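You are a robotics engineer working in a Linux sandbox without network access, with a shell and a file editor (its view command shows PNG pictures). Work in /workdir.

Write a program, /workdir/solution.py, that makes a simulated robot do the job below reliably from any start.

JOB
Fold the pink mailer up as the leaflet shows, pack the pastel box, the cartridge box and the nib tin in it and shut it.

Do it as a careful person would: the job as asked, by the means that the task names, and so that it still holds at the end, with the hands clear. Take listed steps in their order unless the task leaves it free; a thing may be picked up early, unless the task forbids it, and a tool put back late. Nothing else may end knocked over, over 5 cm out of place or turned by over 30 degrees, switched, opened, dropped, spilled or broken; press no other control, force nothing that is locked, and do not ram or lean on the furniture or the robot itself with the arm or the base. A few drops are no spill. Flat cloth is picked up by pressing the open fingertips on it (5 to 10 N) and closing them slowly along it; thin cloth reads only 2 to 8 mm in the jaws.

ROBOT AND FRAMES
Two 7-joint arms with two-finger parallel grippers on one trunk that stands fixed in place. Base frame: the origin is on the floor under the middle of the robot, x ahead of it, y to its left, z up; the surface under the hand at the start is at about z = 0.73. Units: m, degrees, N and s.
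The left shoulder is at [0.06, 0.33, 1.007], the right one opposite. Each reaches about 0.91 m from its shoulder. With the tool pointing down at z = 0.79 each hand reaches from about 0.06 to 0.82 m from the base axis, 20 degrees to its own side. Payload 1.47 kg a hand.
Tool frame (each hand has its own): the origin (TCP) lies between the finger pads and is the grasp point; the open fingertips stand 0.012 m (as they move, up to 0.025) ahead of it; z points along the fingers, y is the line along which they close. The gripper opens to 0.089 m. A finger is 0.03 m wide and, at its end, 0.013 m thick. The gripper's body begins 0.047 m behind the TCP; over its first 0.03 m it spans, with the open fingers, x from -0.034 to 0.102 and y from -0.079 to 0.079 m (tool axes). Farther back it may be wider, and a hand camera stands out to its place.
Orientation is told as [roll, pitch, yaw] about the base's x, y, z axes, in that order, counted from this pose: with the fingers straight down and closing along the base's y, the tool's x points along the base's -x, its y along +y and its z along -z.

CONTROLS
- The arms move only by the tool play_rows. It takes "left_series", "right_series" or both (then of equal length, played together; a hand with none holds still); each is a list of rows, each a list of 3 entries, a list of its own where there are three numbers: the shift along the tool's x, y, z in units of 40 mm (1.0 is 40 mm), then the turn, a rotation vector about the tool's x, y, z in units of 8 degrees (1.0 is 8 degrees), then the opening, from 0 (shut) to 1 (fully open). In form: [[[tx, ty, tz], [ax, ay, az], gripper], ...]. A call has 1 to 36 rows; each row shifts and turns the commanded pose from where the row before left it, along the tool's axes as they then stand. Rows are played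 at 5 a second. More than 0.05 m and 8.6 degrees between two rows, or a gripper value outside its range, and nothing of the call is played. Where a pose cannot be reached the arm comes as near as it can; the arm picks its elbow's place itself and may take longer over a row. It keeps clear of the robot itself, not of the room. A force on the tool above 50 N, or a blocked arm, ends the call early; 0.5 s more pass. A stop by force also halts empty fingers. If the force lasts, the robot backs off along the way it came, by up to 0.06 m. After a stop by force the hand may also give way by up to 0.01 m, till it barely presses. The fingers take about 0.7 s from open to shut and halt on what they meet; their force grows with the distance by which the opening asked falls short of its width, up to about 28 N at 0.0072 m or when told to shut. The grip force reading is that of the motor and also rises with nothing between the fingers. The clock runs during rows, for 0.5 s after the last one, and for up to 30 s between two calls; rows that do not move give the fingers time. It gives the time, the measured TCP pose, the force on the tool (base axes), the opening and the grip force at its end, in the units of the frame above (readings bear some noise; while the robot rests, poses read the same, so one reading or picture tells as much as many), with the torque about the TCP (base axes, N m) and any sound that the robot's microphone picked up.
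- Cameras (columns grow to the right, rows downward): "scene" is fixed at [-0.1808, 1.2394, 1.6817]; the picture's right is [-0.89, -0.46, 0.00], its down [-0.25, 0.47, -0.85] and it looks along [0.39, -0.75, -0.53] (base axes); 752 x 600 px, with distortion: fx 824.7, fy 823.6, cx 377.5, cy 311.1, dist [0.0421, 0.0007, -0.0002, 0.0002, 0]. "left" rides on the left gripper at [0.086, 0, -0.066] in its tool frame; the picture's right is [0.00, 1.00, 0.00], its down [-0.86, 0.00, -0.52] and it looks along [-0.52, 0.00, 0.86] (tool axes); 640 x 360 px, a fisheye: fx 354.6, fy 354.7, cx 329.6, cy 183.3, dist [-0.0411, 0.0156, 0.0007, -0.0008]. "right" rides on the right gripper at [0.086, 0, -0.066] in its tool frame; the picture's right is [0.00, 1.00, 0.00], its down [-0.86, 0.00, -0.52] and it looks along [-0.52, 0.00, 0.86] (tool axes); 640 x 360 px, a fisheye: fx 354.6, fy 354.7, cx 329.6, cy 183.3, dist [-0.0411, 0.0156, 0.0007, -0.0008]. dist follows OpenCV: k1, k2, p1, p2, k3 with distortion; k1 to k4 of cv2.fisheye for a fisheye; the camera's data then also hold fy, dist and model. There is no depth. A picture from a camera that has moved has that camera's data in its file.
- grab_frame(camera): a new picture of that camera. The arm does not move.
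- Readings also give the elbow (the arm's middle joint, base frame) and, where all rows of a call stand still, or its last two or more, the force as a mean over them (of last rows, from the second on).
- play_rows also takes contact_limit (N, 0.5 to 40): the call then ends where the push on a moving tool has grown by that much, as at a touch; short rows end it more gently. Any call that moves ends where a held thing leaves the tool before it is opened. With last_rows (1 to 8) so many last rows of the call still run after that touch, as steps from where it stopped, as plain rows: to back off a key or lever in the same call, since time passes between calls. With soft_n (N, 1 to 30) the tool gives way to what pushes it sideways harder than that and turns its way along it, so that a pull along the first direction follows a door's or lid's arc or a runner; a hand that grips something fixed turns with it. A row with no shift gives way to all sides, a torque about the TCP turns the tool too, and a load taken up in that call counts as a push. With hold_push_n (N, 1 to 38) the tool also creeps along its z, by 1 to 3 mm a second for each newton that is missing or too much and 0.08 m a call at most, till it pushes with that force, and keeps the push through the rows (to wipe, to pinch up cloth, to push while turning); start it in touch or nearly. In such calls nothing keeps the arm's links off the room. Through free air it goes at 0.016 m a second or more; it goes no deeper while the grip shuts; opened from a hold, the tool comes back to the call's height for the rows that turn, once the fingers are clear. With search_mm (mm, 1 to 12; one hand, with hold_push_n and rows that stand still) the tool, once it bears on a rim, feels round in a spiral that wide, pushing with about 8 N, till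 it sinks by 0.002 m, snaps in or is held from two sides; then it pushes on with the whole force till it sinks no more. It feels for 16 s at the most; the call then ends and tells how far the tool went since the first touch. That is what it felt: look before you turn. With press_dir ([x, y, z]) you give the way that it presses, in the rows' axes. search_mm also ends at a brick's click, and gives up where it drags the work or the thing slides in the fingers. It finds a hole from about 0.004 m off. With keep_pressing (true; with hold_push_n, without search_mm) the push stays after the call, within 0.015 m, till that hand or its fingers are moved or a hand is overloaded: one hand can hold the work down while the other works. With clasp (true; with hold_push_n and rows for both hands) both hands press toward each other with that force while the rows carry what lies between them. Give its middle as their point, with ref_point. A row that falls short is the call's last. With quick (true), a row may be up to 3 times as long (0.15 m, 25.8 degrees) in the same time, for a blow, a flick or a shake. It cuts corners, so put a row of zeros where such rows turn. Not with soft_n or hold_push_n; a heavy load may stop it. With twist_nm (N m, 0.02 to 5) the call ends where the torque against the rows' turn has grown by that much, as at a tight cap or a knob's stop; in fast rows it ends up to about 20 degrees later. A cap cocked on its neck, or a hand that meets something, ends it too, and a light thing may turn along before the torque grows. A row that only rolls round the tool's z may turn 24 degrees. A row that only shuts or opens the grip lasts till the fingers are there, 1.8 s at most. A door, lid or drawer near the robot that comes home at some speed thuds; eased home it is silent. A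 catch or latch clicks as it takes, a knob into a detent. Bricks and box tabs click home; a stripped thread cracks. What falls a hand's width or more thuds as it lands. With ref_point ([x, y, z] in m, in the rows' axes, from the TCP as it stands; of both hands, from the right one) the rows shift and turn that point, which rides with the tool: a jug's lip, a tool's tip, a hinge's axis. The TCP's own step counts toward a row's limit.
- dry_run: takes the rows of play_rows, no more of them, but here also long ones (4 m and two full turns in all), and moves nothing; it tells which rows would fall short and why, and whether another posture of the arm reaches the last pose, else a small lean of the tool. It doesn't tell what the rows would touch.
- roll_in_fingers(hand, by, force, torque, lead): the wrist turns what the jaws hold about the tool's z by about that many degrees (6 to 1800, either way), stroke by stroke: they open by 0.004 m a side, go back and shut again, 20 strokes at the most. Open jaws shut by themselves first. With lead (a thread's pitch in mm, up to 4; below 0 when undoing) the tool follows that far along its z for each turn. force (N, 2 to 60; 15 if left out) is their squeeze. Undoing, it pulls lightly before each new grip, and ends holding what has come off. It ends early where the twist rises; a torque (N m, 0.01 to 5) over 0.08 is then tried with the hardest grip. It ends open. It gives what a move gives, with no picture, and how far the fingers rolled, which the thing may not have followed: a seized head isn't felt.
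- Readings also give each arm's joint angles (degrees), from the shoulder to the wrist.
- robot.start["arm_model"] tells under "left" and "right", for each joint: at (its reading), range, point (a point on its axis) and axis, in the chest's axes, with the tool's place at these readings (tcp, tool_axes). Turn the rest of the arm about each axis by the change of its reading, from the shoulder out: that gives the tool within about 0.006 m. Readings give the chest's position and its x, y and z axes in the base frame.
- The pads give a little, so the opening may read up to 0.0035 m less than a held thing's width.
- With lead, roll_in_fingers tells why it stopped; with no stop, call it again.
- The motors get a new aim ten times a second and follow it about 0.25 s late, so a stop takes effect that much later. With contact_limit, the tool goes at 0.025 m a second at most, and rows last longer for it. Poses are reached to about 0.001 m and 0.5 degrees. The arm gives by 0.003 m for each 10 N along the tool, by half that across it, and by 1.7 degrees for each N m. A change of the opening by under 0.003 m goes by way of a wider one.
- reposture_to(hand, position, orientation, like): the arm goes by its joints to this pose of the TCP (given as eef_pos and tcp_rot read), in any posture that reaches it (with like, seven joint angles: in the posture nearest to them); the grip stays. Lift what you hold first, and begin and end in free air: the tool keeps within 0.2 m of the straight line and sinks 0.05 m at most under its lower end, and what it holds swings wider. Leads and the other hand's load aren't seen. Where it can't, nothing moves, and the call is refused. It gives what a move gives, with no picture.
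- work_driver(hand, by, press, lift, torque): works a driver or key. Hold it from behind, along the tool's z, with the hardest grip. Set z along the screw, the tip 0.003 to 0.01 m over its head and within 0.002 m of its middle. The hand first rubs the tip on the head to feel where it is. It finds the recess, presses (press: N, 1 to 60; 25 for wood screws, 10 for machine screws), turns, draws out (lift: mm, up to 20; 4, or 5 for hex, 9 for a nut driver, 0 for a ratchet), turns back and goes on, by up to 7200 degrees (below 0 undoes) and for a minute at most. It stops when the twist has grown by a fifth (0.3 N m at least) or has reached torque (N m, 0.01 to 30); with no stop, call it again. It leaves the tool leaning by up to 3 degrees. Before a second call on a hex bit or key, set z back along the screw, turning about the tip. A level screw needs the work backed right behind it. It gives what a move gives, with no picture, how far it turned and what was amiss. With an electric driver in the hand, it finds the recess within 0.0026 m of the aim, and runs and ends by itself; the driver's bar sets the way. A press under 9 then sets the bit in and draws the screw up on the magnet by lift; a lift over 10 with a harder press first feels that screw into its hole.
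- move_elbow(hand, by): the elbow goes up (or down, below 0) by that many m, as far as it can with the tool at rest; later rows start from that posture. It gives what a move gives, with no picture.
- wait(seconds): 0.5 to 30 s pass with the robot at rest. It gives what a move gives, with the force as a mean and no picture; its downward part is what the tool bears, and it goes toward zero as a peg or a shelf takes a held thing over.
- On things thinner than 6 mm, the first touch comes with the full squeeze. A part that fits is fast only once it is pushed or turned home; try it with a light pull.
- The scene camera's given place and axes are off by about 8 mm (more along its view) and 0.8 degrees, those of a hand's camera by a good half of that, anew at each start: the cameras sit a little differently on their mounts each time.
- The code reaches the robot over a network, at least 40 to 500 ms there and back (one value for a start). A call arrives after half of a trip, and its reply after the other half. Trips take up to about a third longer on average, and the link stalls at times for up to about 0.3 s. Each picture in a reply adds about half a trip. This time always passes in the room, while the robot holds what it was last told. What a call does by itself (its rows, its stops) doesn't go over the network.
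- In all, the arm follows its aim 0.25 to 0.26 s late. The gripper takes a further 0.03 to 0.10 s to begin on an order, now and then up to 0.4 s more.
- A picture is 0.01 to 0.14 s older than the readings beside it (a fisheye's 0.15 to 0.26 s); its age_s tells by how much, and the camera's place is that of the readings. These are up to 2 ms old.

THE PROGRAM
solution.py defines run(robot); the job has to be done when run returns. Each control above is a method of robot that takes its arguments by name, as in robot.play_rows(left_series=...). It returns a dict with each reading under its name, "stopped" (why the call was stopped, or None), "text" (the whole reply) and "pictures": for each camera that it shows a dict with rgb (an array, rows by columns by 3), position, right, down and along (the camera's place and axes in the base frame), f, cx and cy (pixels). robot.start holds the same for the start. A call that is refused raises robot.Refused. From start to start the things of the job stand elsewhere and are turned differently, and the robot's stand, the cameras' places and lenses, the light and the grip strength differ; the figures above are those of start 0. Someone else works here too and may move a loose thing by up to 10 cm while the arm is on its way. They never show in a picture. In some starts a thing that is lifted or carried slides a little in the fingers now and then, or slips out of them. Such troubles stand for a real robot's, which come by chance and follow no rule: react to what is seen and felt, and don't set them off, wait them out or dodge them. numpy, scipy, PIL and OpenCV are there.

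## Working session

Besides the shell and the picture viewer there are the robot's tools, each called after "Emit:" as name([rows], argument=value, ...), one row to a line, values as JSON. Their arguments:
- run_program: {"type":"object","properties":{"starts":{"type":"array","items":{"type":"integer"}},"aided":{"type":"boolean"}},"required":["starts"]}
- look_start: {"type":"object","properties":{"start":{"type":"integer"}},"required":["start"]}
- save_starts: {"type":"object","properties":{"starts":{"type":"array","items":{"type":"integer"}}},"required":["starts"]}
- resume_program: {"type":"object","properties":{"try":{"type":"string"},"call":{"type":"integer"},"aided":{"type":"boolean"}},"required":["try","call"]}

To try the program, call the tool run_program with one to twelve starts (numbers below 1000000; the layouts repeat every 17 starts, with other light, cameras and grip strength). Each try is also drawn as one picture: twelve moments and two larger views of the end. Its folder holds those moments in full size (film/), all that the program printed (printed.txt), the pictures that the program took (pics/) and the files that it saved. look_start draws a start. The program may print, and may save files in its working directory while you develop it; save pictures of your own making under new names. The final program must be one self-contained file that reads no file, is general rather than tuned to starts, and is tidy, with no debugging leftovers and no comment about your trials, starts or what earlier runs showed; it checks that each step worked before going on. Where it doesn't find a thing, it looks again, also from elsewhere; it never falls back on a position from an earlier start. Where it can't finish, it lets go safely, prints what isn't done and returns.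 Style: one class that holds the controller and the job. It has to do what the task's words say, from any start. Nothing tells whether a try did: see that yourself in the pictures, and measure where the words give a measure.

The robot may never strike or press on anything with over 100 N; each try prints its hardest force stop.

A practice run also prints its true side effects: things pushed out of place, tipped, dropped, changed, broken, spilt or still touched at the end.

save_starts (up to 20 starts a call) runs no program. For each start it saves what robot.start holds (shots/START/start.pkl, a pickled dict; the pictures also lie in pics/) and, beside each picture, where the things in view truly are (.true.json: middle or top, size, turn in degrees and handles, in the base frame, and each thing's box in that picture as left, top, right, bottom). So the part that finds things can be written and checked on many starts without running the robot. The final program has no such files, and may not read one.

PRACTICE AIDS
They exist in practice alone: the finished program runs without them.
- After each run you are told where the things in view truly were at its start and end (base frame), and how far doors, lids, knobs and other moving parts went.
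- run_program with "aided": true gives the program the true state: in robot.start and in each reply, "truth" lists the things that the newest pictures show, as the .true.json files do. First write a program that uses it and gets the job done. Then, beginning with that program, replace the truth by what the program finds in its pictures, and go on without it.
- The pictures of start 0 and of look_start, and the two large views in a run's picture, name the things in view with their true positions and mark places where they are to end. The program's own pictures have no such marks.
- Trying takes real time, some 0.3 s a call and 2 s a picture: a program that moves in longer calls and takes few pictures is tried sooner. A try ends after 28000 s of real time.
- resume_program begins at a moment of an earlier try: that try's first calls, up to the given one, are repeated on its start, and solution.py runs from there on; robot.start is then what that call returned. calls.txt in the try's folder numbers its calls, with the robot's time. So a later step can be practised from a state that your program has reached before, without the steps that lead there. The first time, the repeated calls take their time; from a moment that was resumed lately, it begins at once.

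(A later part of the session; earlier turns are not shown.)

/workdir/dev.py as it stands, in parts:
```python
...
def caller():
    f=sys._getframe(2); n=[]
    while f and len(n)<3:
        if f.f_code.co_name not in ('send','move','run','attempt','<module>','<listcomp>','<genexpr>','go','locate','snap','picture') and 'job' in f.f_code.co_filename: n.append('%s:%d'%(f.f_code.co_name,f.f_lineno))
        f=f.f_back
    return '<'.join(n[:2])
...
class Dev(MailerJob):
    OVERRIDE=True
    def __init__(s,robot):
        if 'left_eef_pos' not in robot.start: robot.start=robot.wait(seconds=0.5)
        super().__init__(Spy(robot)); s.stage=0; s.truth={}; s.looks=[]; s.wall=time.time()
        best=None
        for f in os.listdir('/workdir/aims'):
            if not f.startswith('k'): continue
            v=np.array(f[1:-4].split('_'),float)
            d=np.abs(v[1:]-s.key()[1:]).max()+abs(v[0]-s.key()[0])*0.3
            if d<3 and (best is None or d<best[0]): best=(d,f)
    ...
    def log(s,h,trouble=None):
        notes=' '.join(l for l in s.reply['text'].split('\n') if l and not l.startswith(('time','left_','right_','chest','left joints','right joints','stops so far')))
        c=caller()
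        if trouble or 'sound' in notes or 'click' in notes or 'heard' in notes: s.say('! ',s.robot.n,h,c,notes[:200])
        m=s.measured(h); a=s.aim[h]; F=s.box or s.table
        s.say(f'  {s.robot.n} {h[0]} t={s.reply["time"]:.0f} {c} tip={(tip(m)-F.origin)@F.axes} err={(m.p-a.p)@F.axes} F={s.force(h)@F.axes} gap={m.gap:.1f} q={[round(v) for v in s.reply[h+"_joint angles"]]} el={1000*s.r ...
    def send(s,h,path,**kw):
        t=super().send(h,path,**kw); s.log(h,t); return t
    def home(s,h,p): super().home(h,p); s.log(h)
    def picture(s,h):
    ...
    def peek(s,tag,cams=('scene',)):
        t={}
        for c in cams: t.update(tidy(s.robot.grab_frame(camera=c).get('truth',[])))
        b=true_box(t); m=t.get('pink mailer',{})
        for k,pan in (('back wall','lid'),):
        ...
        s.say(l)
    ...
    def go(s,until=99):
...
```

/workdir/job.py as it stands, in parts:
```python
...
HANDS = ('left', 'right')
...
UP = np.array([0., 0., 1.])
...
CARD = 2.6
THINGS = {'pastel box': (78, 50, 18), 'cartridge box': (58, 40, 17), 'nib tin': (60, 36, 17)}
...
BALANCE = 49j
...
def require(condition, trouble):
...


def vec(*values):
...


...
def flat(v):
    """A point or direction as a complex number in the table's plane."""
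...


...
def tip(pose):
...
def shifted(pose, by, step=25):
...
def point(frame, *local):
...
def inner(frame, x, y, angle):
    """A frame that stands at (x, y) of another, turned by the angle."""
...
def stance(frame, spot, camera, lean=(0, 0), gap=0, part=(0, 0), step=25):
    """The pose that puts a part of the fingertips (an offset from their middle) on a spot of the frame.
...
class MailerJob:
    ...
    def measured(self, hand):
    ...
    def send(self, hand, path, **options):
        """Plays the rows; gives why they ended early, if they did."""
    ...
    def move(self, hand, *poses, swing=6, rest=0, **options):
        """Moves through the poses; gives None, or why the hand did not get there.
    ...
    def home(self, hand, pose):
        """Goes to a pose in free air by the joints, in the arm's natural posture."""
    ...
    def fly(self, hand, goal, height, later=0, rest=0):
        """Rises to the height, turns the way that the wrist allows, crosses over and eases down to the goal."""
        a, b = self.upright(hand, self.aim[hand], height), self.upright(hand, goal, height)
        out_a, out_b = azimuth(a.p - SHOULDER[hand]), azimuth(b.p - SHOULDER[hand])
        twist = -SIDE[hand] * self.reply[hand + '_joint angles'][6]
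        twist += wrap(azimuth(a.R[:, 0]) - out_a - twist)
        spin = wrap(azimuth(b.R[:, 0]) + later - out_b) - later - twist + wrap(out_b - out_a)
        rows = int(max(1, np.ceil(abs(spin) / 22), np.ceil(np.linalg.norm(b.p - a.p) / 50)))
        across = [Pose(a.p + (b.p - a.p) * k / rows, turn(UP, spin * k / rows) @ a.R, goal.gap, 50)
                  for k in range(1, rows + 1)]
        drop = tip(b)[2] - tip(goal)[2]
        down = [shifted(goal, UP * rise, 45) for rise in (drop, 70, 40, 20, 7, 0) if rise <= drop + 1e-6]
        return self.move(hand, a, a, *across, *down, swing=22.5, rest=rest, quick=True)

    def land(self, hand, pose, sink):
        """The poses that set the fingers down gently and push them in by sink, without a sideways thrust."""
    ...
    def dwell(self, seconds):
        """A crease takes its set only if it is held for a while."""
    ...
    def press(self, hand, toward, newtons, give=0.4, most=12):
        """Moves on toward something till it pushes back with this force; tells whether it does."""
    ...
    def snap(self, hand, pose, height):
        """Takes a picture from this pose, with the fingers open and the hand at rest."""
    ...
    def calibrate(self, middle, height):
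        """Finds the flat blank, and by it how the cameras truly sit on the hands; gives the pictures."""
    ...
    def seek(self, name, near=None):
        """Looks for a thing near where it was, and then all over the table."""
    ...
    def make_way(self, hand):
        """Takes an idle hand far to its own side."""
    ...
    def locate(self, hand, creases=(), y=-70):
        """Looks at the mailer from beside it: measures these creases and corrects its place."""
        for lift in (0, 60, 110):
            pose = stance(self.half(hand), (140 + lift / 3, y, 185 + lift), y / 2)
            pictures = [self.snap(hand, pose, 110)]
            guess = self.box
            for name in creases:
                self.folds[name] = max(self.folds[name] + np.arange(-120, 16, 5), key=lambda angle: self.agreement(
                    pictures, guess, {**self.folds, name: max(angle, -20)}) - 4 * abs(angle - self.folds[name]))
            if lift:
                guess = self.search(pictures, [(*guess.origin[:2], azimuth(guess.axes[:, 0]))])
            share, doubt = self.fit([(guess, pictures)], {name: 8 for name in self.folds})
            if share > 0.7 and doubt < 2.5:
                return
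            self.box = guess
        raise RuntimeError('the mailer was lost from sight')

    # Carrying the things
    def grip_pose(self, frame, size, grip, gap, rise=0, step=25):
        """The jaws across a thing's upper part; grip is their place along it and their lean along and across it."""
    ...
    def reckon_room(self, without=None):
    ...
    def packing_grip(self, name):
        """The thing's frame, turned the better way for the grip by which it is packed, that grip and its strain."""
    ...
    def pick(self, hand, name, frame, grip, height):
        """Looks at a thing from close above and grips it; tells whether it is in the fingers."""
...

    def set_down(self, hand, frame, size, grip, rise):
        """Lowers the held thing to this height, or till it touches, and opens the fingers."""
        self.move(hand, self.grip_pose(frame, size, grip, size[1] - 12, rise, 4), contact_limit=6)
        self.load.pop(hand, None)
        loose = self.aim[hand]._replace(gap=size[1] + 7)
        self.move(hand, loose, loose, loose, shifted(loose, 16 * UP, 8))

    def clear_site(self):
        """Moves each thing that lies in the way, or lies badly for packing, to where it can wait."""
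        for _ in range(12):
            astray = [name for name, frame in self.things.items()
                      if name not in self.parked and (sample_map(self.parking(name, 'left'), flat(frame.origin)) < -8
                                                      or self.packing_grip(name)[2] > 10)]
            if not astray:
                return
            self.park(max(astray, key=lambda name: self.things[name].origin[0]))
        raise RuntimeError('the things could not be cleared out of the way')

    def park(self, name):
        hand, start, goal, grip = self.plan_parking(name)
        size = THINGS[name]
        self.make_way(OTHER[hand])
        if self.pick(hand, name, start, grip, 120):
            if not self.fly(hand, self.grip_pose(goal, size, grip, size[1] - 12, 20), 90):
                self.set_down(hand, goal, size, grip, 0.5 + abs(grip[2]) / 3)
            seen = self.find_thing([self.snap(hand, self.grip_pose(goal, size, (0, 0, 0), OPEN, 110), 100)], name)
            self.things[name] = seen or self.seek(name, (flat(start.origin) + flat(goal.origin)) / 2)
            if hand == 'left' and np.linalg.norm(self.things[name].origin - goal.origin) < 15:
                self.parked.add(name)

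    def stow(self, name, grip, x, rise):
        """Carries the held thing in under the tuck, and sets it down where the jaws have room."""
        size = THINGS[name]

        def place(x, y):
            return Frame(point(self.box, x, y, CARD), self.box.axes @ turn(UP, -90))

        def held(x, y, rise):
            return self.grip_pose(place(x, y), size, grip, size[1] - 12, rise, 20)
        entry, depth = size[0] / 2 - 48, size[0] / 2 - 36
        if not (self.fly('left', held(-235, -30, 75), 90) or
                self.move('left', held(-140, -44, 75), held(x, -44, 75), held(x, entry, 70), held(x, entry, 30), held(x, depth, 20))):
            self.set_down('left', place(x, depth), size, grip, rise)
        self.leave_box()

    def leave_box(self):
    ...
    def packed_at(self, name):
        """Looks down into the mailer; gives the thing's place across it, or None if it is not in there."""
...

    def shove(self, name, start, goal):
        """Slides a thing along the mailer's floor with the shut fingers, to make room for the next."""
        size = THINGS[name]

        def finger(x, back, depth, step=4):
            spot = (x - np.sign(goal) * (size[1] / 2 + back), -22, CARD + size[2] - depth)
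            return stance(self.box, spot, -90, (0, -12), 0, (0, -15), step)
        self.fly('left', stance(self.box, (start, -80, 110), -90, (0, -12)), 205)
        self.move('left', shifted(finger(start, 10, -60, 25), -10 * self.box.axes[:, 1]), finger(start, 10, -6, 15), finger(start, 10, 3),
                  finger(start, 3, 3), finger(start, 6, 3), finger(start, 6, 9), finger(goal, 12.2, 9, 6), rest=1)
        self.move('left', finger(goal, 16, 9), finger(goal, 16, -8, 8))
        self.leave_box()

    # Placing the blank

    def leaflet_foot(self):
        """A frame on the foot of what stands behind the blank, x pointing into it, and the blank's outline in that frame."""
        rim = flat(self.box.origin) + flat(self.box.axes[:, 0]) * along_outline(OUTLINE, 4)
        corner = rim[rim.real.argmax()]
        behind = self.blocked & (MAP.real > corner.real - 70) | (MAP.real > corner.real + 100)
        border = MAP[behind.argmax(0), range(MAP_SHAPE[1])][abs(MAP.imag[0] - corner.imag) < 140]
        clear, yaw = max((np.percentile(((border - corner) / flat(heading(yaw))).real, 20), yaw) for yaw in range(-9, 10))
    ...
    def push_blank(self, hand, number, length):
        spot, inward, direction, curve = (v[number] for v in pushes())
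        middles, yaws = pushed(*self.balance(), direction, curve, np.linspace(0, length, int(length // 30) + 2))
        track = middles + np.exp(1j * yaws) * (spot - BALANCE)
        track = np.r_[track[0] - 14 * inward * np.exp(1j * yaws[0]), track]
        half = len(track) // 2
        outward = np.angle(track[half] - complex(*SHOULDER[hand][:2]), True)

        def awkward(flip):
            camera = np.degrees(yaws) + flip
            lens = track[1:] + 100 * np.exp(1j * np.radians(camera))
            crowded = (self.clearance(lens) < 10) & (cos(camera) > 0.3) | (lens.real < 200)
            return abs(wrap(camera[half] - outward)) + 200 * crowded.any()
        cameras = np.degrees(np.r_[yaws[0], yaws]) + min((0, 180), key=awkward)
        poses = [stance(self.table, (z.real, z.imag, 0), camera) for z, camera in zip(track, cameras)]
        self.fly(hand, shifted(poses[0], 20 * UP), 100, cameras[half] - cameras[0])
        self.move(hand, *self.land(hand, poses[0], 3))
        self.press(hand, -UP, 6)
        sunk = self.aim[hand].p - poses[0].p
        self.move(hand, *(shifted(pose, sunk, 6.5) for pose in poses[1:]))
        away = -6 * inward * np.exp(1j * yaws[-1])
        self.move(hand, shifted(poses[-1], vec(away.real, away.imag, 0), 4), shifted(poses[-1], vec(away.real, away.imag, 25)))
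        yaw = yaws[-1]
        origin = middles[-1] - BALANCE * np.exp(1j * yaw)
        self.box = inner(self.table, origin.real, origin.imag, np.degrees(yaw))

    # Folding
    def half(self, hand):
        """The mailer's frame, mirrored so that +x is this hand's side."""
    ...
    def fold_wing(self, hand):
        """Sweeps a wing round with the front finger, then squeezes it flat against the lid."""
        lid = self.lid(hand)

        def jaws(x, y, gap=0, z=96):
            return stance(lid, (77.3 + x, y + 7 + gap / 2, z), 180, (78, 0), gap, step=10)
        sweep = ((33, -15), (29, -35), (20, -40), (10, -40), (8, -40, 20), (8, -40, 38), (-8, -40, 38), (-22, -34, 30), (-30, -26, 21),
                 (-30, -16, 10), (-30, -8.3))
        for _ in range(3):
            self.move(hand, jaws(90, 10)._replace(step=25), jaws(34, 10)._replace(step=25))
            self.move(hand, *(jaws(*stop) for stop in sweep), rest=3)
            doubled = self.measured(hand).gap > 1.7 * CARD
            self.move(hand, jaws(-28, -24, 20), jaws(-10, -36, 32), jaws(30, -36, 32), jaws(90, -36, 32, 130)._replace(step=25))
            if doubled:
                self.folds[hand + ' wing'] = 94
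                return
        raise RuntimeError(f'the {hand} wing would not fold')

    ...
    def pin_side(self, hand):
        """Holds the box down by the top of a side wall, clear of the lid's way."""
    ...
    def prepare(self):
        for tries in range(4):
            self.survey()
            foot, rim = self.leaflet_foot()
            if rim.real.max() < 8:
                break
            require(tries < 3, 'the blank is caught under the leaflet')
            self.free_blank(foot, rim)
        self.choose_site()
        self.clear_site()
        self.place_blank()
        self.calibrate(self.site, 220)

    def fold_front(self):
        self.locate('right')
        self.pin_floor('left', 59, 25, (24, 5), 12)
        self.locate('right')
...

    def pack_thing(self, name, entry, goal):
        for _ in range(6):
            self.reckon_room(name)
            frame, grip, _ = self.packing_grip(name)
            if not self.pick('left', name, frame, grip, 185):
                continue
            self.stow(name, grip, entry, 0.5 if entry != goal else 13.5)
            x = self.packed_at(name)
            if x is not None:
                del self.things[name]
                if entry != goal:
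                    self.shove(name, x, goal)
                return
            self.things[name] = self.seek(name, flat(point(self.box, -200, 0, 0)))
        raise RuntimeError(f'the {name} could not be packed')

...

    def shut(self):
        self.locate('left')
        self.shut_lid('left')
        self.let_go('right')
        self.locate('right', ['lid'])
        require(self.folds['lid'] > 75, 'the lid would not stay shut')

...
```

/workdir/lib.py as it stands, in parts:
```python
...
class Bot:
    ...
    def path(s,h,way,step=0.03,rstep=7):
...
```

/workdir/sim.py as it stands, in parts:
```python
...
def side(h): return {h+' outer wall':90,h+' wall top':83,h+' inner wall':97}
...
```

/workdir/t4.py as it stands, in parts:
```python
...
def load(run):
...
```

```bash
cd /workdir; cp job.py job_v5.py; python - <<'EOF'
s=open('job.py').read()
def rep(a,b,n=1):
    global s
    assert s.count(a)==n,(a,s.count(a))
    s=s.replace(a,b)
# posture
rep("""        return self.move(hand, a, a, *across, *down, swing=22.5, rest=rest, quick=True)
""","""        trouble = self.move(hand, a, a, *across, *down, swing=22.5, rest=rest, quick=True)
        if tip(goal)[2] > self.table.origin[2] + 250 and self.splayed(hand, 32):
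            self.home(hand, goal)
            return self.move(hand, goal, rest=1)
        return trouble

    def splayed(self, hand, limit):
        \"\"\"Whether the upper arm has rolled so far from its natural posture that joints may run out of range.\"\"\"
        return abs(self.reply[hand + '_joint angles'][2]) > limit

    def trim(self, hand, pose):
        \"\"\"Stands truly at a pose in free air; gives the offset of the aim that this takes.\"\"\"
        offset = np.zeros(3)
        for _ in range(3):
            self.move(hand, shifted(pose, offset, pose.step), rest=1)
            miss = pose.p - self.measured(hand).p
            if np.linalg.norm(miss) < 1.2:
                break
            offset += np.clip(miss, -5, 5)
        return offset
""")
rep("""        for lift in (0, 60, 110):
            pose = stance(self.half(hand), (140 + lift / 3, y, 185 + lift), y / 2)
            pictures = [self.snap(hand, pose, 110)]
            guess = self.box
""","""        if self.splayed(hand, 65):
            self.make_way(hand)
        for lift in (0, 60, 110):
            pose = stance(self.half(hand), (140 + lift / 3, y, 185 + lift), y / 2)
            pictures = [self.snap(hand, pose, 110)]
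            guess, known = self.box, dict(self.folds)
""")
rep("""            if share > 0.7 and doubt < 2.5:
                return
            self.box = guess
""","""            if share > 0.7 and doubt < 2.5:
                self.folds = {**known, **{name: self.folds[name] for name in creases}}
                return
            self.box, self.folds = guess, known
""")
rep("""        self.calibrate(self.site, 220)
""","""        self.calibrate(self.site, 220)
        for hand in HANDS:
            if self.splayed(hand, 32):
                self.make_way(hand)
""")
# push
rep("""        self.move(hand, *self.land(hand, poses[0], 3))
        self.press(hand, -UP, 6)
        sunk = self.aim[hand].p - poses[0].p
        self.move(hand, *(shifted(pose, sunk, 6.5) for pose in poses[1:]))
        away = -6 * inward * np.exp(1j * yaws[-1])
        self.move(hand, shifted(poses[-1], vec(away.real, away.imag, 0), 4), shifted(poses[-1], vec(away.real, away.imag, 25)))
        yaw = yaws[-1]
        origin = middles[-1] - BALANCE * np.exp(1j * yaw)
        self.box = inner(self.table, origin.real, origin.imag, np.degrees(yaw))
""","""        if not self.move(hand, *self.land(hand, poses[0], 3)):
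            self.press(hand, -UP, 6)
            sunk = self.aim[hand].p - poses[0].p
            self.move(hand, *(shifted(pose, sunk, 6.5) for pose in poses[1:]))
        end = self.measured(hand)._replace(gap=0)
        reached = abs(track[1:] - flat(end.p)).argmin()
        spin = np.exp(1j * yaws[reached])
        away, origin = -6 * inward * spin, middles[reached] - BALANCE * spin
        self.move(hand, shifted(end, vec(away.real, away.imag, 1), 4), shifted(end, vec(away.real, away.imag, 25)))
        self.box = inner(self.table, origin.real, origin.imag, np.angle(spin, True))
""")
# stow / shove
a=s.index("    def set_down(self, hand"); b=s.index("    def clear_site")
s=s[:a]+'''    def set_down(self, hand, frame, size, grip, rise):
        """Lowers the held thing to this height, or till it touches, and opens the fingers."""
        offset = self.trim(hand, self.grip_pose(frame, size, grip, size[1] - 12, 22))
        self.move(hand, shifted(self.grip_pose(frame, size, grip, size[1] - 12, rise), offset, 4), contact_limit=6)
        self.load.pop(hand, None)
        loose = self.aim[hand]._replace(gap=size[1] + 7)
        self.move(hand, loose, loose, loose, shifted(loose, 16 * UP, 8))

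'''+s[b:]
rep("held(x, entry, 30), held(x, depth, 20))):","held(x, entry, 32), held(x, depth, 22))):")
rep("if not self.fly(hand, self.grip_pose(goal, size, grip, size[1] - 12, 20), 90):","if not self.fly(hand, self.grip_pose(goal, size, grip, size[1] - 12, 22), 90):")
a=s.index("    def shove(self"); b=s.index("    # Placing the blank")
s=s[:a]+'''    def shove(self, name, start, goal):
        """Slides a thing along the mailer's floor with the shut fingers, to make room for the next."""
        size, offset = THINGS[name], np.zeros(3)

        def finger(x, back, depth, step=4):
            spot = (x - np.sign(goal) * (size[1] / 2 + back), -22, CARD + size[2] - depth)
            return shifted(stance(self.box, spot, -90, (0, -12), 0, (0, -15)), offset, step)
        self.fly('left', stance(self.box, (start, -80, 110), -90, (0, -12)), 205)
        self.move('left', shifted(finger(start, 12, -60), -10 * self.box.axes[:, 1]), finger(start, 12, -15, 15))
        offset = self.trim('left', finger(start, 12, -4))
        self.move('left', finger(start, 12, 4.5), finger(start, 5, 5), finger(start, 7, 8), finger(goal, 11.7, 8, 5), rest=1)
        self.move('left', finger(goal, 16, 8), finger(goal, 16, -8, 8))
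        self.leave_box()

'''+s[b:]
a=s.index("    def pack_thing(self"); b=s.index("    def shut(self)")
s=s[:a]+'''    def pack_thing(self, name, x, rise):
        """Sets a thing into the mailer; gives its place across it."""
        self.locate('left')
        for _ in range(6):
            self.reckon_room(name)
            frame, grip, _ = self.packing_grip(name)
            if not self.pick('left', name, frame, grip, 185):
                continue
            self.stow(name, grip, x, rise)
            place = self.packed_at(name)
            if place is not None:
                del self.things[name]
                return place
            self.things[name] = self.seek(name, flat(point(self.box, -200, 0, 0)))
        raise RuntimeError(f'the {name} could not be packed')

    def pack_aside(self, name, entry, goal):
        """Packs a thing and slides it toward a side wall; gives the place of its inner side."""
        place, outward = self.pack_thing(name, entry, 0.5), np.sign(goal)
        for _ in range(4):
            self.shove(name, place, goal)
            place = self.packed_at(name)
            require(place is not None, f'the {name} is no longer to be seen in the mailer')
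            if (goal - place) * outward < 2.5:
                return place - outward * THINGS[name][1] / 2
        raise RuntimeError(f'the {name} would not slide aside')

    def pack(self):
        self.pin_side('right')
        sides = self.pack_aside('pastel box', -14, -45), self.pack_aside('cartridge box', 23, 46.5)
        self.pack_thing('nib tin', np.mean(sides), 12)

'''+s[b:]
rep("""            doubled = self.measured(hand).gap > 1.7 * CARD
""","""            doubled = self.measured(hand).gap > 1.7 * CARD
            self.dwell(10)
""")
open('job.py','w').write(s)

s=open('dev.py').read()
rep("""        t=super().send(h,path,**kw); s.log(h,t); return t
""","""        if s.FINE and 'shut_lid' in caller() and 'fly' not in caller() and len(path)>4:
            for k in range(0,len(path),4):
                t=super().send(h,path[k:k+4],**kw); s.log(h,t)
                if t:
                    s.reply['text']=re.sub(r'row (\\d+)',lambda m:'row %d'%(int(m[1])+k),s.reply['text']); return t
                if 'shut_lid' in caller() and tip(s.aim[h])[2]<730+125: s.peek('lid',('right',))
            return t
        t=super().send(h,path,**kw); s.log(h,t); return t
""")
rep("    OVERRIDE=True\n","    OVERRIDE=True; FINE=True\n")
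open('dev.py','w').write(s)
EOF
cat > solution.py <<'EOF'
import sys; sys.path.insert(0,'/workdir')
from dev import Dev
def run(robot): Dev(robot).go(10)
EOF
python -c "import dev"
```

```text
(no output)
```

```bash
cd /workdir; sed -i "s/np.mean(sides), 12)/np.mean(sides), 13.5)/" job.py; nproc
```

```text
2
```

Emit:
run_program(starts=[35,36,38,40,42,43], aided=true)

```text
start 35: the program ran to its end; ended at 1069 s after 453 calls; force stops 0; side effects: none; picture: runs/128_start35/film.png
truly, at the start (base frame, m): pink mailer middle [0.638, -0.341, 0.731], turned -170.0 degrees; pastel box middle [0.448, 0.005, 0.739], turned 169.0 degrees; pink mailer inside top [0.639, -0.345, 0.733], turned -170.0 degrees; cartridge box middle [0.75, -0.038, 0.738], turned -73.0 degrees; nib tin middle [0.592, -0.019, 0.738], turned -21.0 degrees; yellow art marker cap middle [0.478, 0.136, 0.74], turned 102.0 degrees; pink mailer right inner wall middle [0.464, -0.372, 0.731], turned to -0.0 degrees (shut 90.0, open 0.0); blue art marker cap middle [0.457, 0.186, 0.74], turned 102.0 degrees; pink mailer right wall top middle [0.493, -0.367, 0.731], turned to -0.0 degrees (shut 90.0, open 0.0); pink mailer right front ear middle [0.52, -0.286, 0.731], turned to -0.0 degrees (shut 90.0, open 0.0); pink mailer right outer wall middle [0.524, -0.361, 0.731], turned to -0.0 degrees (shut 90.0, open 0.0); teal art marker cap middle [0.57, 0.139, 0.74], turned 82.0 degrees; red art marker cap middle [0.467, 0.247, 0.74], turned 87.0 degrees; pink mailer right back ear middle [0.546, -0.434, 0.731], turned to 0.0 degrees (shut 90.0, open 0.0); orange art marker cap middle [0.586, 0.191, 0.74], turned 89.0 degrees; pink art marker cap middle [0.456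, 0.292, 0.74], turned 103.0 degrees
truly, at the end (base frame, m): pink mailer middle [0.476, -0.129, 0.731], turned -86.0 degrees; pastel box middle [0.475, -0.085, 0.742], turned -2.0 degrees; pink mailer inside top [0.48, -0.129, 0.733], turned -86.0 degrees; cartridge box middle [0.472, -0.175, 0.741], turned 4.0 degrees; nib tin middle [0.465, -0.133, 0.741], turned 4.0 degrees; pink mailer lid middle [0.477, -0.129, 0.796], turned to 77.2 degrees (shut 90.0, open 0.0); pink mailer tuck flap middle [0.431, -0.132, 0.781], turned to 100.6 degrees (shut 90.0, open 0.0); pink mailer left wall top middle [0.47, -0.044, 0.787], turned to 74.3 degrees (shut 90.0, open 0.0); pink mailer left lid wing middle [0.468, -0.057, 0.777], turned to 103.7 degrees (shut 90.0, open 0.0); pink mailer front wall middle [0.427, -0.132, 0.759], turned to 90.7 degrees (shut 90.0, open 0.0); pink mailer left inner wall middle [0.47, -0.048, 0.762], turned to 104.6 degrees (shut 90.0, open 0.0); pink mailer left front ear middle [0.443, -0.046, 0.757], turned to 89.4 degrees (shut 90.0, open 0.0); pink mailer left outer wall middle [0.47, -0.041, 0.759], turned to 89.7 degrees (shut 90.0, open 0.0); pink mailer right lid wing middle [0.478, -0.201, 0.777], turned to 102.9 degrees (shut 90.0, open 0.0); pink mailer right wall top middle [0.482, -0.214, 0.787], turned to 78.5 degrees (shut 90.0, open 0.0); pink mailer back wall middle [0.524, -0.126, 0.759], turned to 91.3 degrees (shut 90.0, open 0.0)
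truly, parts that move: pink mailer right inner wall turns from 90 (shut) to 0 (open) degrees: -0 at the start, -0 to 123.4 on the way, 100.6 at the end; pink mailer right wall top turns from 90 (shut) to 0 (open) degrees: -0 at the start, -0.2 to 81.4 on the way, 78.5 at the end; pink mailer right front ear turns from 90 (shut) to 0 (open) degrees: -0 at the start, -27.9 to 172 on the way, 89.4 at the end; pink mailer right outer wall turns from 90 (shut) to 0 (open) degrees: -0 at the start, -0 to 90.6 on the way, 89.6 at the end; pink mailer right back ear turns from 90 (shut) to 0 (open) degrees: 0 at the start, -39.6 to 146.9 on the way, 89.4 at the end; pink mailer front wall turns from 90 (shut) to 0 (open) degrees: 0 at the start, 0 to 146.3 on the way, 90.7 at the end; pink mailer left front ear turns from 90 (shut) to 0 (open) degrees: -0 at the start, -27.9 to 171.3 on the way, 89.4 at the end; pink mailer left inner wall turns from 90 (shut) to 0 (open) degrees: -0 at the start, -0 to 123.3 on the way, 104.6 at the end
DONE 10

start 36: the program ran to its end; ended at 1038 s after 436 calls; force stops 0; side effects: none; picture: runs/128_start36/film.png
truly, at the start (base frame, m): pink mailer middle [0.591, -0.082, 0.731], turned 137.0 degrees; pastel box middle [0.474, 0.207, 0.739], turned 110.0 degrees; pink mailer inside top [0.588, -0.085, 0.733], turned 137.0 degrees; cartridge box middle [0.796, 0.192, 0.738], turned 99.0 degrees; nib tin middle [0.591, 0.153, 0.738], turned 88.0 degrees; pink mailer back wall middle [0.538, -0.138, 0.731], turned to -0.0 degrees (shut 90.0, open 0.0); pink mailer lid middle [0.487, -0.192, 0.731], turned to -0.0 degrees (shut 90.0, open 0.0); pink mailer left lid wing middle [0.557, -0.259, 0.731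], turned to 0.0 degrees (shut 90.0, open 0.0); pink mailer left back ear middle [0.616, -0.209, 0.731], turned to 0.0 degrees (shut 90.0, open 0.0); pink mailer tuck flap middle [0.438, -0.244, 0.731], turned to -0.0 degrees (shut 90.0, open 0.0); pink mailer right lid wing middle [0.416, -0.126, 0.731], turned to 0.0 degrees (shut 90.0, open 0.0); pink mailer right back ear middle [0.462, -0.064, 0.731], turned to 0.0 degrees (shut 90.0, open 0.0); pink mailer left outer wall middle [0.675, -0.161, 0.731], turned to -0.0 degrees (shut 90.0, open 0.0); pink mailer left wall top middle [0.698, -0.183, 0.731], turned to -0.0 degrees (shut 90.0, open 0.0); yellow art marker cap middle [0.478, 0.286, 0.74], turned 102.0 degrees; pink mailer right outer wall middle [0.506, -0.002, 0.731], turned to -0.0 degrees (shut 90.0, open 0.0)
truly, at the end (base frame, m): pink mailer middle [0.477, -0.027, 0.731], turned -92.0 degrees; pastel box middle [0.476, 0.018, 0.742], turned -3.0 degrees; pink mailer inside top [0.481, -0.027, 0.733], turned -92.0 degrees; cartridge box middle [0.467, -0.074, 0.741], turned 178.0 degrees; nib tin middle [0.469, -0.03, 0.741], turned -2.0 degrees; pink mailer lid middle [0.478, -0.027, 0.796], turned to 77.5 degrees (shut 90.0, open 0.0); pink mailer tuck flap middle [0.431, -0.025, 0.781], turned to 100.1 degrees (shut 90.0, open 0.0); pink mailer left wall top middle [0.48, 0.059, 0.787], turned to 82.3 degrees (shut 90.0, open 0.0); pink mailer left lid wing middle [0.476, 0.045, 0.777], turned to 105.5 degrees (shut 90.0, open 0.0); pink mailer front wall middle [0.428, -0.025, 0.759], turned to 90.1 degrees (shut 90.0, open 0.0); pink mailer left front ear middle [0.452, 0.06, 0.757], turned to 89.4 degrees (shut 90.0, open 0.0); pink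 mailer left outer wall middle [0.48, 0.062, 0.759], turned to 89.5 degrees (shut 90.0, open 0.0); pink mailer right lid wing middle [0.471, -0.099, 0.777], turned to 102.9 degrees (shut 90.0, open 0.0); pink mailer right wall top middle [0.474, -0.112, 0.787], turned to 84.1 degrees (shut 90.0, open 0.0); pink mailer back wall middle [0.525, -0.028, 0.759], turned to 91.4 degrees (shut 90.0, open 0.0); pink mailer right inner wall middle [0.474, -0.108, 0.761], turned to 95.1 degrees (shut 90.0, open 0.0)
truly, parts that move: pink mailer back wall turns from 90 (shut) to 0 (open) degrees: -0 at the start, -0 to 92.8 on the way, 91.4 at the end; pink mailer lid turns from 90 (shut) to 0 (open) degrees: -0 at the start, -5 to 77.7 on the way, 77.5 at the end; pink mailer left lid wing turns from 90 (shut) to 0 (open) degrees: 0 at the start, 0 to 172 on the way, 105.5 at the end; pink mailer left back ear turns from 90 (shut) to 0 (open) degrees: 0 at the start, -36.3 to 147.2 on the way, 89.4 at the end; pink mailer tuck flap turns from 90 (shut) to 0 (open) degrees: -0 at the start, -0 to 113.5 on the way, 100.1 at the end; pink mailer right lid wing turns from 90 (shut) to 0 (open) degrees: 0 at the start, -0.2 to 172 on the way, 102.9 at the end; pink mailer right back ear turns from 90 (shut) to 0 (open) degrees: 0 at the start, -38.9 to 147.6 on the way, 89.4 at the end; pink mailer left outer wall turns from 90 (shut) to 0 (open) degrees: -0 at the start, -12.9 to 90.6 on the way, 89.5 at the end
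DONE 10

start 38: the program ran to its end; ended at 947 s after 440 calls; force stops 1, the hardest at 50 N; side effects: none; picture: runs/128_start38/film.png
truly, at the start (base frame, m): pink mailer middle [0.539, -0.137, 0.731], turned -76.0 degrees; pastel box middle [0.48, 0.156, 0.739], turned 63.0 degrees; pink mailer inside top [0.543, -0.136, 0.733], turned -76.0 degrees; cartridge box middle [0.624, 0.083, 0.738], turned -16.0 degrees; nib tin middle [0.734, 0.051, 0.738], turned -31.0 degrees; pink mailer front wall middle [0.465, -0.156, 0.731], turned to 0.0 degrees (shut 90.0, open 0.0); yellow art marker cap middle [0.478, 0.236, 0.74], turned 102.0 degrees; pink mailer left front ear middle [0.441, -0.052, 0.731], turned to -0.0 degrees (shut 90.0, open 0.0); blue art marker cap middle [0.457, 0.286, 0.74], turned 102.0 degrees; pink mailer right front ear middle [0.491, -0.258, 0.731], turned to -0.0 degrees (shut 90.0, open 0.0); teal art marker cap middle [0.57, 0.239, 0.74], turned 82.0 degrees; pink mailer left outer wall middle [0.511, -0.025, 0.731], turned to -0.0 degrees (shut 90.0, open 0.0); red art marker cap middle [0.467, 0.347, 0.74], turned 87.0 degrees; orange art marker cap middle [0.586, 0.291, 0.74], turned 89.0 degrees; pink mailer right outer wall middle [0.566, -0.25, 0.731], turned to -0.0 degrees (shut 90.0, open 0.0); pink mailer left wall top middle [0.504, 0.005, 0.731], turned to -0.0 degrees (shut 90.0, open 0.0)
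truly, at the end (base frame, m): pink mailer middle [0.426, -0.028, 0.731], turned -83.0 degrees; pastel box middle [0.425, 0.016, 0.742], turned -3.0 degrees; pink mailer inside top [0.43, -0.028, 0.733], turned -83.0 degrees; cartridge box middle [0.423, -0.078, 0.741], turned 8.0 degrees; nib tin middle [0.444, -0.033, 0.741], turned 5.0 degrees; pink mailer tuck flap middle [0.432, -0.028, 0.884], turned to 54.6 degrees (shut 90.0, open 0.0); pink mailer lid middle [0.468, -0.023, 0.831], turned to 25.9 degrees (shut 90.0, open 0.0); pink mailer left lid wing middle [0.441, 0.047, 0.826], turned to 102.8 degrees (shut 90.0, open 0.0); pink mailer right lid wing middle [0.458, -0.097, 0.826], turned to 102.9 degrees (shut 90.0, open 0.0); pink mailer left wall top middle [0.416, 0.056, 0.787], turned to 80.4 degrees (shut 90.0, open 0.0); pink mailer back wall middle [0.478, -0.022, 0.759], turned to 81.5 degrees (shut 90.0, open 0.0); pink mailer right wall top middle [0.436, -0.113, 0.787], turned to 79.7 degrees (shut 90.0, open 0.0); pink mailer left inner wall middle [0.416, 0.053, 0.761], turned to 98.7 degrees (shut 90.0, open 0.0); pink mailer left back ear middle [0.447, 0.06, 0.76], turned to 89.3 degrees (shut 90.0, open 0.0); pink mailer front wall middle [0.373, -0.034, 0.758], turned to 82.3 degrees (shut 90.0, open 0.0); pink mailer left outer wall middle [0.415, 0.06, 0.759], turned to 89.5 degrees (shut 90.0, open 0.0)
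truly, parts that move: pink mailer front wall turns from 90 (shut) to 0 (open) degrees: 0 at the start, 0 to 146.7 on the way, 82.3 at the end; pink mailer left front ear turns from 90 (shut) to 0 (open) degrees: -0 at the start, -27.9 to 170.7 on the way, 89.3 at the end; pink mailer right front ear turns from 90 (shut) to 0 (open) degrees: -0 at the start, -27.9 to 171.1 on the way, 89.3 at the end; pink mailer left outer wall turns from 90 (shut) to 0 (open) degrees: -0 at the start, -13 to 90.6 on the way, 89.5 at the end; pink mailer right outer wall turns from 90 (shut) to 0 (open) degrees: -0 at the start, -0 to 90.5 on the way, 89.5 at the end; pink mailer left wall top turns from 90 (shut) to 0 (open) degrees: -0 at the start, -0.2 to 84.5 on the way, 80.4 at the end; pink mailer back wall turns from 90 (shut) to 0 (open) degrees: -0 at the start, -0.1 to 92.8 on the way, 81.5 at the end; pink mailer right wall top turns from 90 (shut) to 0 (open) degrees: -0 at the start, -0 to 84 on the way, 79.7 at the end
FAILED shutting the lid RuntimeError('the lid would not stay shut')

start 40: the program ran to its end; ended at 1005 s after 463 calls; force stops 1, the hardest at 50 N; side effects: none; picture: runs/128_start40/film.png
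truly, at the start (base frame, m): pink mailer middle [0.61, -0.076, 0.731], turned 153.0 degrees; pastel box middle [0.48, 0.109, 0.739], turned -24.0 degrees; pink mailer inside top [0.609, -0.079, 0.733], turned 153.0 degrees; cartridge box middle [0.742, 0.167, 0.738], turned -146.0 degrees; nib tin middle [0.595, 0.11, 0.738], turned 103.0 degrees; pink mailer right lid wing middle [0.455, -0.166, 0.731], turned to 0.0 degrees (shut 90.0, open 0.0); yellow art marker cap middle [0.428, 0.236, 0.74], turned 102.0 degrees; pink mailer right back ear middle [0.482, -0.094, 0.731], turned to 0.0 degrees (shut 90.0, open 0.0); teal art marker cap middle [0.52, 0.239, 0.74], turned 82.0 degrees; blue art marker cap middle [0.407, 0.286, 0.74], turned 102.0 degrees; pink mailer lid middle [0.541, -0.21, 0.731], turned to -0.0 degrees (shut 90.0, open 0.0); pink mailer tuck flap middle [0.508, -0.273, 0.731], turned to -0.0 degrees (shut 90.0, open 0.0); pink mailer back wall middle [0.575, -0.144, 0.731], turned to -0.0 degrees (shut 90.0, open 0.0); orange art marker cap middle [0.536, 0.291, 0.74], turned 89.0 degrees; pink mailer right inner wall middle [0.453, 0.006, 0.731], turned to -0.0 degrees (shut 90.0, open 0.0); pink mailer right outer wall middle [0.507, -0.022, 0.731], turned to -0.0 degrees (shut 90.0, open 0.0)
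truly, at the end (base frame, m): pink mailer middle [0.445, -0.016, 0.731], turned -84.0 degrees; pastel box middle [0.446, 0.031, 0.742], turned -2.0 degrees; pink mailer inside top [0.449, -0.016, 0.733], turned -84.0 degrees; cartridge box middle [0.46, -0.062, 0.741], turned -174.0 degrees; nib tin middle [0.462, -0.018, 0.741], turned 5.0 degrees; pink mailer tuck flap middle [0.452, -0.015, 0.886], turned to 54.7 degrees (shut 90.0, open 0.0); pink mailer lid middle [0.486, -0.012, 0.832], turned to 20.7 degrees (shut 90.0, open 0.0); pink mailer left lid wing middle [0.461, 0.059, 0.827], turned to 102.8 degrees (shut 90.0, open 0.0); pink mailer right lid wing middle [0.475, -0.086, 0.827], turned to 102.9 degrees (shut 90.0, open 0.0); pink mailer left wall top middle [0.436, 0.069, 0.787], turned to 77.5 degrees (shut 90.0, open 0.0); pink mailer back wall middle [0.496, -0.011, 0.759], turned to 84.5 degrees (shut 90.0, open 0.0); pink mailer right wall top middle [0.453, -0.101, 0.787], turned to 77.7 degrees (shut 90.0, open 0.0); pink mailer left inner wall middle [0.437, 0.065, 0.761], turned to 101.5 degrees (shut 90.0, open 0.0); pink mailer front wall middle [0.392, -0.021, 0.758], turned to 82.2 degrees (shut 90.0, open 0.0); pink mailer left outer wall middle [0.436, 0.072, 0.759], turned to 89.6 degrees (shut 90.0, open 0.0); pink mailer left front ear middle [0.405, 0.066, 0.76], turned to 89.4 degrees (shut 90.0, open 0.0)
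truly, parts that move: pink mailer right lid wing turns from 90 (shut) to 0 (open) degrees: 0 at the start, -0.1 to 172 on the way, 102.9 at the end; pink mailer right back ear turns from 90 (shut) to 0 (open) degrees: 0 at the start, -38.7 to 147.7 on the way, 89.4 at the end; pink mailer lid turns from 90 (shut) to 0 (open) degrees: -0 at the start, -9.5 to 53.2 on the way, 20.7 at the end; pink mailer tuck flap turns from 90 (shut) to 0 (open) degrees: -0 at the start, -0 to 113.2 on the way, 54.7 at the end; pink mailer back wall turns from 90 (shut) to 0 (open) degrees: -0 at the start, -0.1 to 92.9 on the way, 84.5 at the end; pink mailer right inner wall turns from 90 (shut) to 0 (open) degrees: -0 at the start, -0 to 122.4 on the way, 101.4 at the end; pink mailer right outer wall turns from 90 (shut) to 0 (open) degrees: -0 at the start, -0 to 90.5 on the way, 89.5 at the end; pink mailer right wall top turns from 90 (shut) to 0 (open) degrees: -0 at the start, -0 to 82.1 on the way, 77.7 at the end
FAILED shutting the lid RuntimeError('the lid would not stay shut')

start 42: the program ran to its end; ended at 748 s after 318 calls; force stops 12, the hardest at 65 N; side effects: post box is still touched; picture: runs/128_start42/film.png
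truly, at the start (base frame, m): pink mailer middle [0.353, -0.044, 0.731], turned -135.0 degrees; pastel box middle [0.279, 0.113, 0.739], turned 154.0 degrees; pink mailer inside top [0.356, -0.047, 0.733], turned -135.0 degrees; cartridge box middle [0.433, 0.189, 0.738], turned 19.0 degrees; nib tin middle [0.573, 0.104, 0.738], turned 36.0 degrees; pink mailer back wall middle [0.407, -0.098, 0.731], turned to -0.0 degrees (shut 90.0, open 0.0); pink mailer lid middle [0.46, -0.151, 0.731], turned to -0.0 degrees (shut 90.0, open 0.0); pink mailer left lid wing middle [0.529, -0.083, 0.731], turned to 0.0 degrees (shut 90.0, open 0.0); pink mailer left back ear middle [0.481, -0.022, 0.731], turned to 0.0 degrees (shut 90.0, open 0.0); pink mailer tuck flap middle [0.51, -0.201, 0.731], turned to -0.0 degrees (shut 90.0, open 0.0); pink mailer right lid wing middle [0.392, -0.22, 0.731], turned to 0.0 degrees (shut 90.0, open 0.0); pink mailer right back ear middle [0.331, -0.172, 0.731], turned to 0.0 degrees (shut 90.0, open 0.0); pink mailer left outer wall middle [0.435, 0.038, 0.731], turned to -0.0 degrees (shut 90.0, open 0.0); pink mailer left wall top middle [0.457, 0.06, 0.731], turned to -0.0 degrees (shut 90.0, open 0.0); pink mailer right outer wall middle [0.271, -0.126, 0.731], turned to -0.0 degrees (shut 90.0, open 0.0); pink mailer left inner wall middle [0.478, 0.081, 0.731], turned to -0.0 degrees (shut 90.0, open 0.0)
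truly, at the end (base frame, m): pink mailer middle [0.52, -0.162, 0.731], turned -82.0 degrees; pastel box middle [0.513, 0.269, 0.739], turned 90.0 degrees; pink mailer inside top [0.524, -0.161, 0.733], turned -82.0 degrees; cartridge box middle [0.42, 0.267, 0.738], turned -90.0 degrees; nib tin middle [0.618, 0.233, 0.738], turned 90.0 degrees; pink mailer left back ear middle [0.539, -0.071, 0.76], turned to 84.4 degrees (shut 90.0, open 0.0); pink mailer left front ear middle [0.476, -0.08, 0.76], turned to 85.3 degrees (shut 90.0, open 0.0); pink mailer back wall middle [0.572, -0.154, 0.759], turned to 82.4 degrees (shut 90.0, open 0.0); pink mailer front wall middle [0.467, -0.169, 0.758], turned to 81.3 degrees (shut 90.0, open 0.0); pink mailer left outer wall middle [0.504, -0.047, 0.737], turned to 12.0 degrees (shut 90.0, open 0.0); pink mailer left inner wall middle [0.501, -0.027, 0.773], turned to 63.1 degrees (shut 90.0, open 0.0); pink mailer lid middle [0.582, -0.153, 0.833], turned to -1.1 degrees (shut 90.0, open 0.0); pink mailer left wall top middle [0.499, -0.019, 0.746], turned to 38.9 degrees (shut 90.0, open 0.0); pink mailer left lid wing middle [0.569, -0.057, 0.833], turned to 0.2 degrees (shut 90.0, open 0.0); pink mailer right back ear middle [0.563, -0.243, 0.76], turned to 83.8 degrees (shut 90.0, open 0.0); pink mailer right front ear middle [0.5, -0.257, 0.76], turned to 70.7 degrees (shut 90.0, open 0.0)
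truly, parts that move: pink mailer back wall turns from 90 (shut) to 0 (open) degrees: -0 at the start, -0 to 92.9 on the way, 82.4 at the end; pink mailer lid turns from 90 (shut) to 0 (open) degrees: -0 at the start, -4.7 to 2.6 on the way, -1.1 at the end; pink mailer left lid wing turns from 90 (shut) to 0 (open) degrees: 0 at the start, 0 to 0.2 on the way, 0.2 at the end; pink mailer left back ear turns from 90 (shut) to 0 (open) degrees: 0 at the start, -38.7 to 146.9 on the way, 84.4 at the end; pink mailer tuck flap turns from 90 (shut) to 0 (open) degrees: -0 at the start, -0 to 5.5 on the way, 1 at the end; pink mailer right lid wing turns from 90 (shut) to 0 (open) degrees: 0 at the start, -0.2 to 0.3 on the way, 0.3 at the end; pink mailer right back ear turns from 90 (shut) to 0 (open) degrees: 0 at the start, -39.2 to 146 on the way, 83.8 at the end; pink mailer left outer wall turns from 90 (shut) to 0 (open) degrees: -0 at the start, -12.7 to 73.4 on the way, 12 at the end
FAILED the left wall RuntimeError('the left outer wall would not stay folded')

start 43: the program ran to its end; ended at 881 s after 401 calls; force stops 0; side effects: none; picture: runs/128_start43/film.png
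truly, at the start (base frame, m): pink mailer middle [0.509, -0.264, 0.731], turned -62.0 degrees; pastel box middle [0.487, 0.055, 0.739], turned -98.0 degrees; pink mailer inside top [0.513, -0.262, 0.733], turned -62.0 degrees; cartridge box middle [0.724, 0.031, 0.738], turned -136.0 degrees; nib tin middle [0.567, 0.03, 0.738], turned -178.0 degrees; yellow art marker cap middle [0.428, 0.136, 0.74], turned 102.0 degrees; teal art marker cap middle [0.52, 0.139, 0.74], turned 82.0 degrees; blue art marker cap middle [0.407, 0.186, 0.74], turned 102.0 degrees; orange art marker cap middle [0.536, 0.191, 0.74], turned 89.0 degrees; pink mailer front wall middle [0.442, -0.3, 0.731], turned to 0.0 degrees (shut 90.0, open 0.0); pink mailer right front ear middle [0.492, -0.393, 0.731], turned to -0.0 degrees (shut 90.0, open 0.0); pink mailer right outer wall middle [0.563, -0.367, 0.731], turned to -0.0 degrees (shut 90.0, open 0.0); red art marker cap middle [0.417, 0.247, 0.74], turned 87.0 degrees; purple art marker cap middle [0.53, 0.242, 0.74], turned 98.0 degrees; pink mailer right wall top middle [0.578, -0.394, 0.731], turned to -0.0 degrees (shut 90.0, open 0.0); pink mailer back wall middle [0.577, -0.228, 0.731], turned to -0.0 degrees (shut 90.0, open 0.0)
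truly, at the end (base frame, m): pink mailer middle [0.493, -0.131, 0.731], turned -88.0 degrees; pastel box middle [0.492, -0.087, 0.742], turned 172.0 degrees; pink mailer inside top [0.497, -0.131, 0.733], turned -88.0 degrees; cartridge box middle [0.487, -0.177, 0.741], turned -178.0 degrees; nib tin middle [0.483, -0.134, 0.741], turned 2.0 degrees; pink mailer tuck flap middle [0.45, -0.132, 0.842], turned to 66.5 degrees (shut 90.0, open 0.0); pink mailer lid middle [0.506, -0.13, 0.819], turned to 45.2 degrees (shut 90.0, open 0.0); pink mailer left lid wing middle [0.49, -0.058, 0.805], turned to 103.0 degrees (shut 90.0, open 0.0); pink mailer left wall top middle [0.49, -0.046, 0.787], turned to 77.8 degrees (shut 90.0, open 0.0); pink mailer right lid wing middle [0.496, -0.203, 0.805], turned to 102.9 degrees (shut 90.0, open 0.0); pink mailer front wall middle [0.445, -0.133, 0.759], turned to 91.4 degrees (shut 90.0, open 0.0); pink mailer left front ear middle [0.463, -0.047, 0.757], turned to 89.4 degrees (shut 90.0, open 0.0); pink mailer left outer wall middle [0.49, -0.042, 0.759], turned to 89.6 degrees (shut 90.0, open 0.0); pink mailer right wall top middle [0.497, -0.216, 0.787], turned to 82.0 degrees (shut 90.0, open 0.0); pink mailer back wall middle [0.542, -0.129, 0.759], turned to 91.4 degrees (shut 90.0, open 0.0); pink mailer right inner wall middle [0.496, -0.212, 0.761], turned to 97.1 degrees (shut 90.0, open 0.0)
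truly, parts that move: pink mailer front wall turns from 90 (shut) to 0 (open) degrees: 0 at the start, 0 to 147.6 on the way, 91.4 at the end; pink mailer right front ear turns from 90 (shut) to 0 (open) degrees: -0 at the start, -31.5 to 171.4 on the way, 89.4 at the end; pink mailer right outer wall turns from 90 (shut) to 0 (open) degrees: -0 at the start, -0 to 90.6 on the way, 89.5 at the end; pink mailer right wall top turns from 90 (shut) to 0 (open) degrees: -0 at the start, -0 to 84.5 on the way, 82 at the end; pink mailer back wall turns from 90 (shut) to 0 (open) degrees: -0 at the start, -0 to 91.4 on the way, 91.4 at the end; pink mailer right back ear turns from 90 (shut) to 0 (open) degrees: 0 at the start, -40.4 to 147.6 on the way, 89.4 at the end; pink mailer left front ear turns from 90 (shut) to 0 (open) degrees: -0 at the start, -31.5 to 171.4 on the way, 89.4 at the end; pink mailer right inner wall turns from 90 (shut) to 0 (open) degrees: -0 at the start, -0 to 123 on the way, 97.1 at the end
FAILED shutting the lid RuntimeError('the lid would not stay shut')
```

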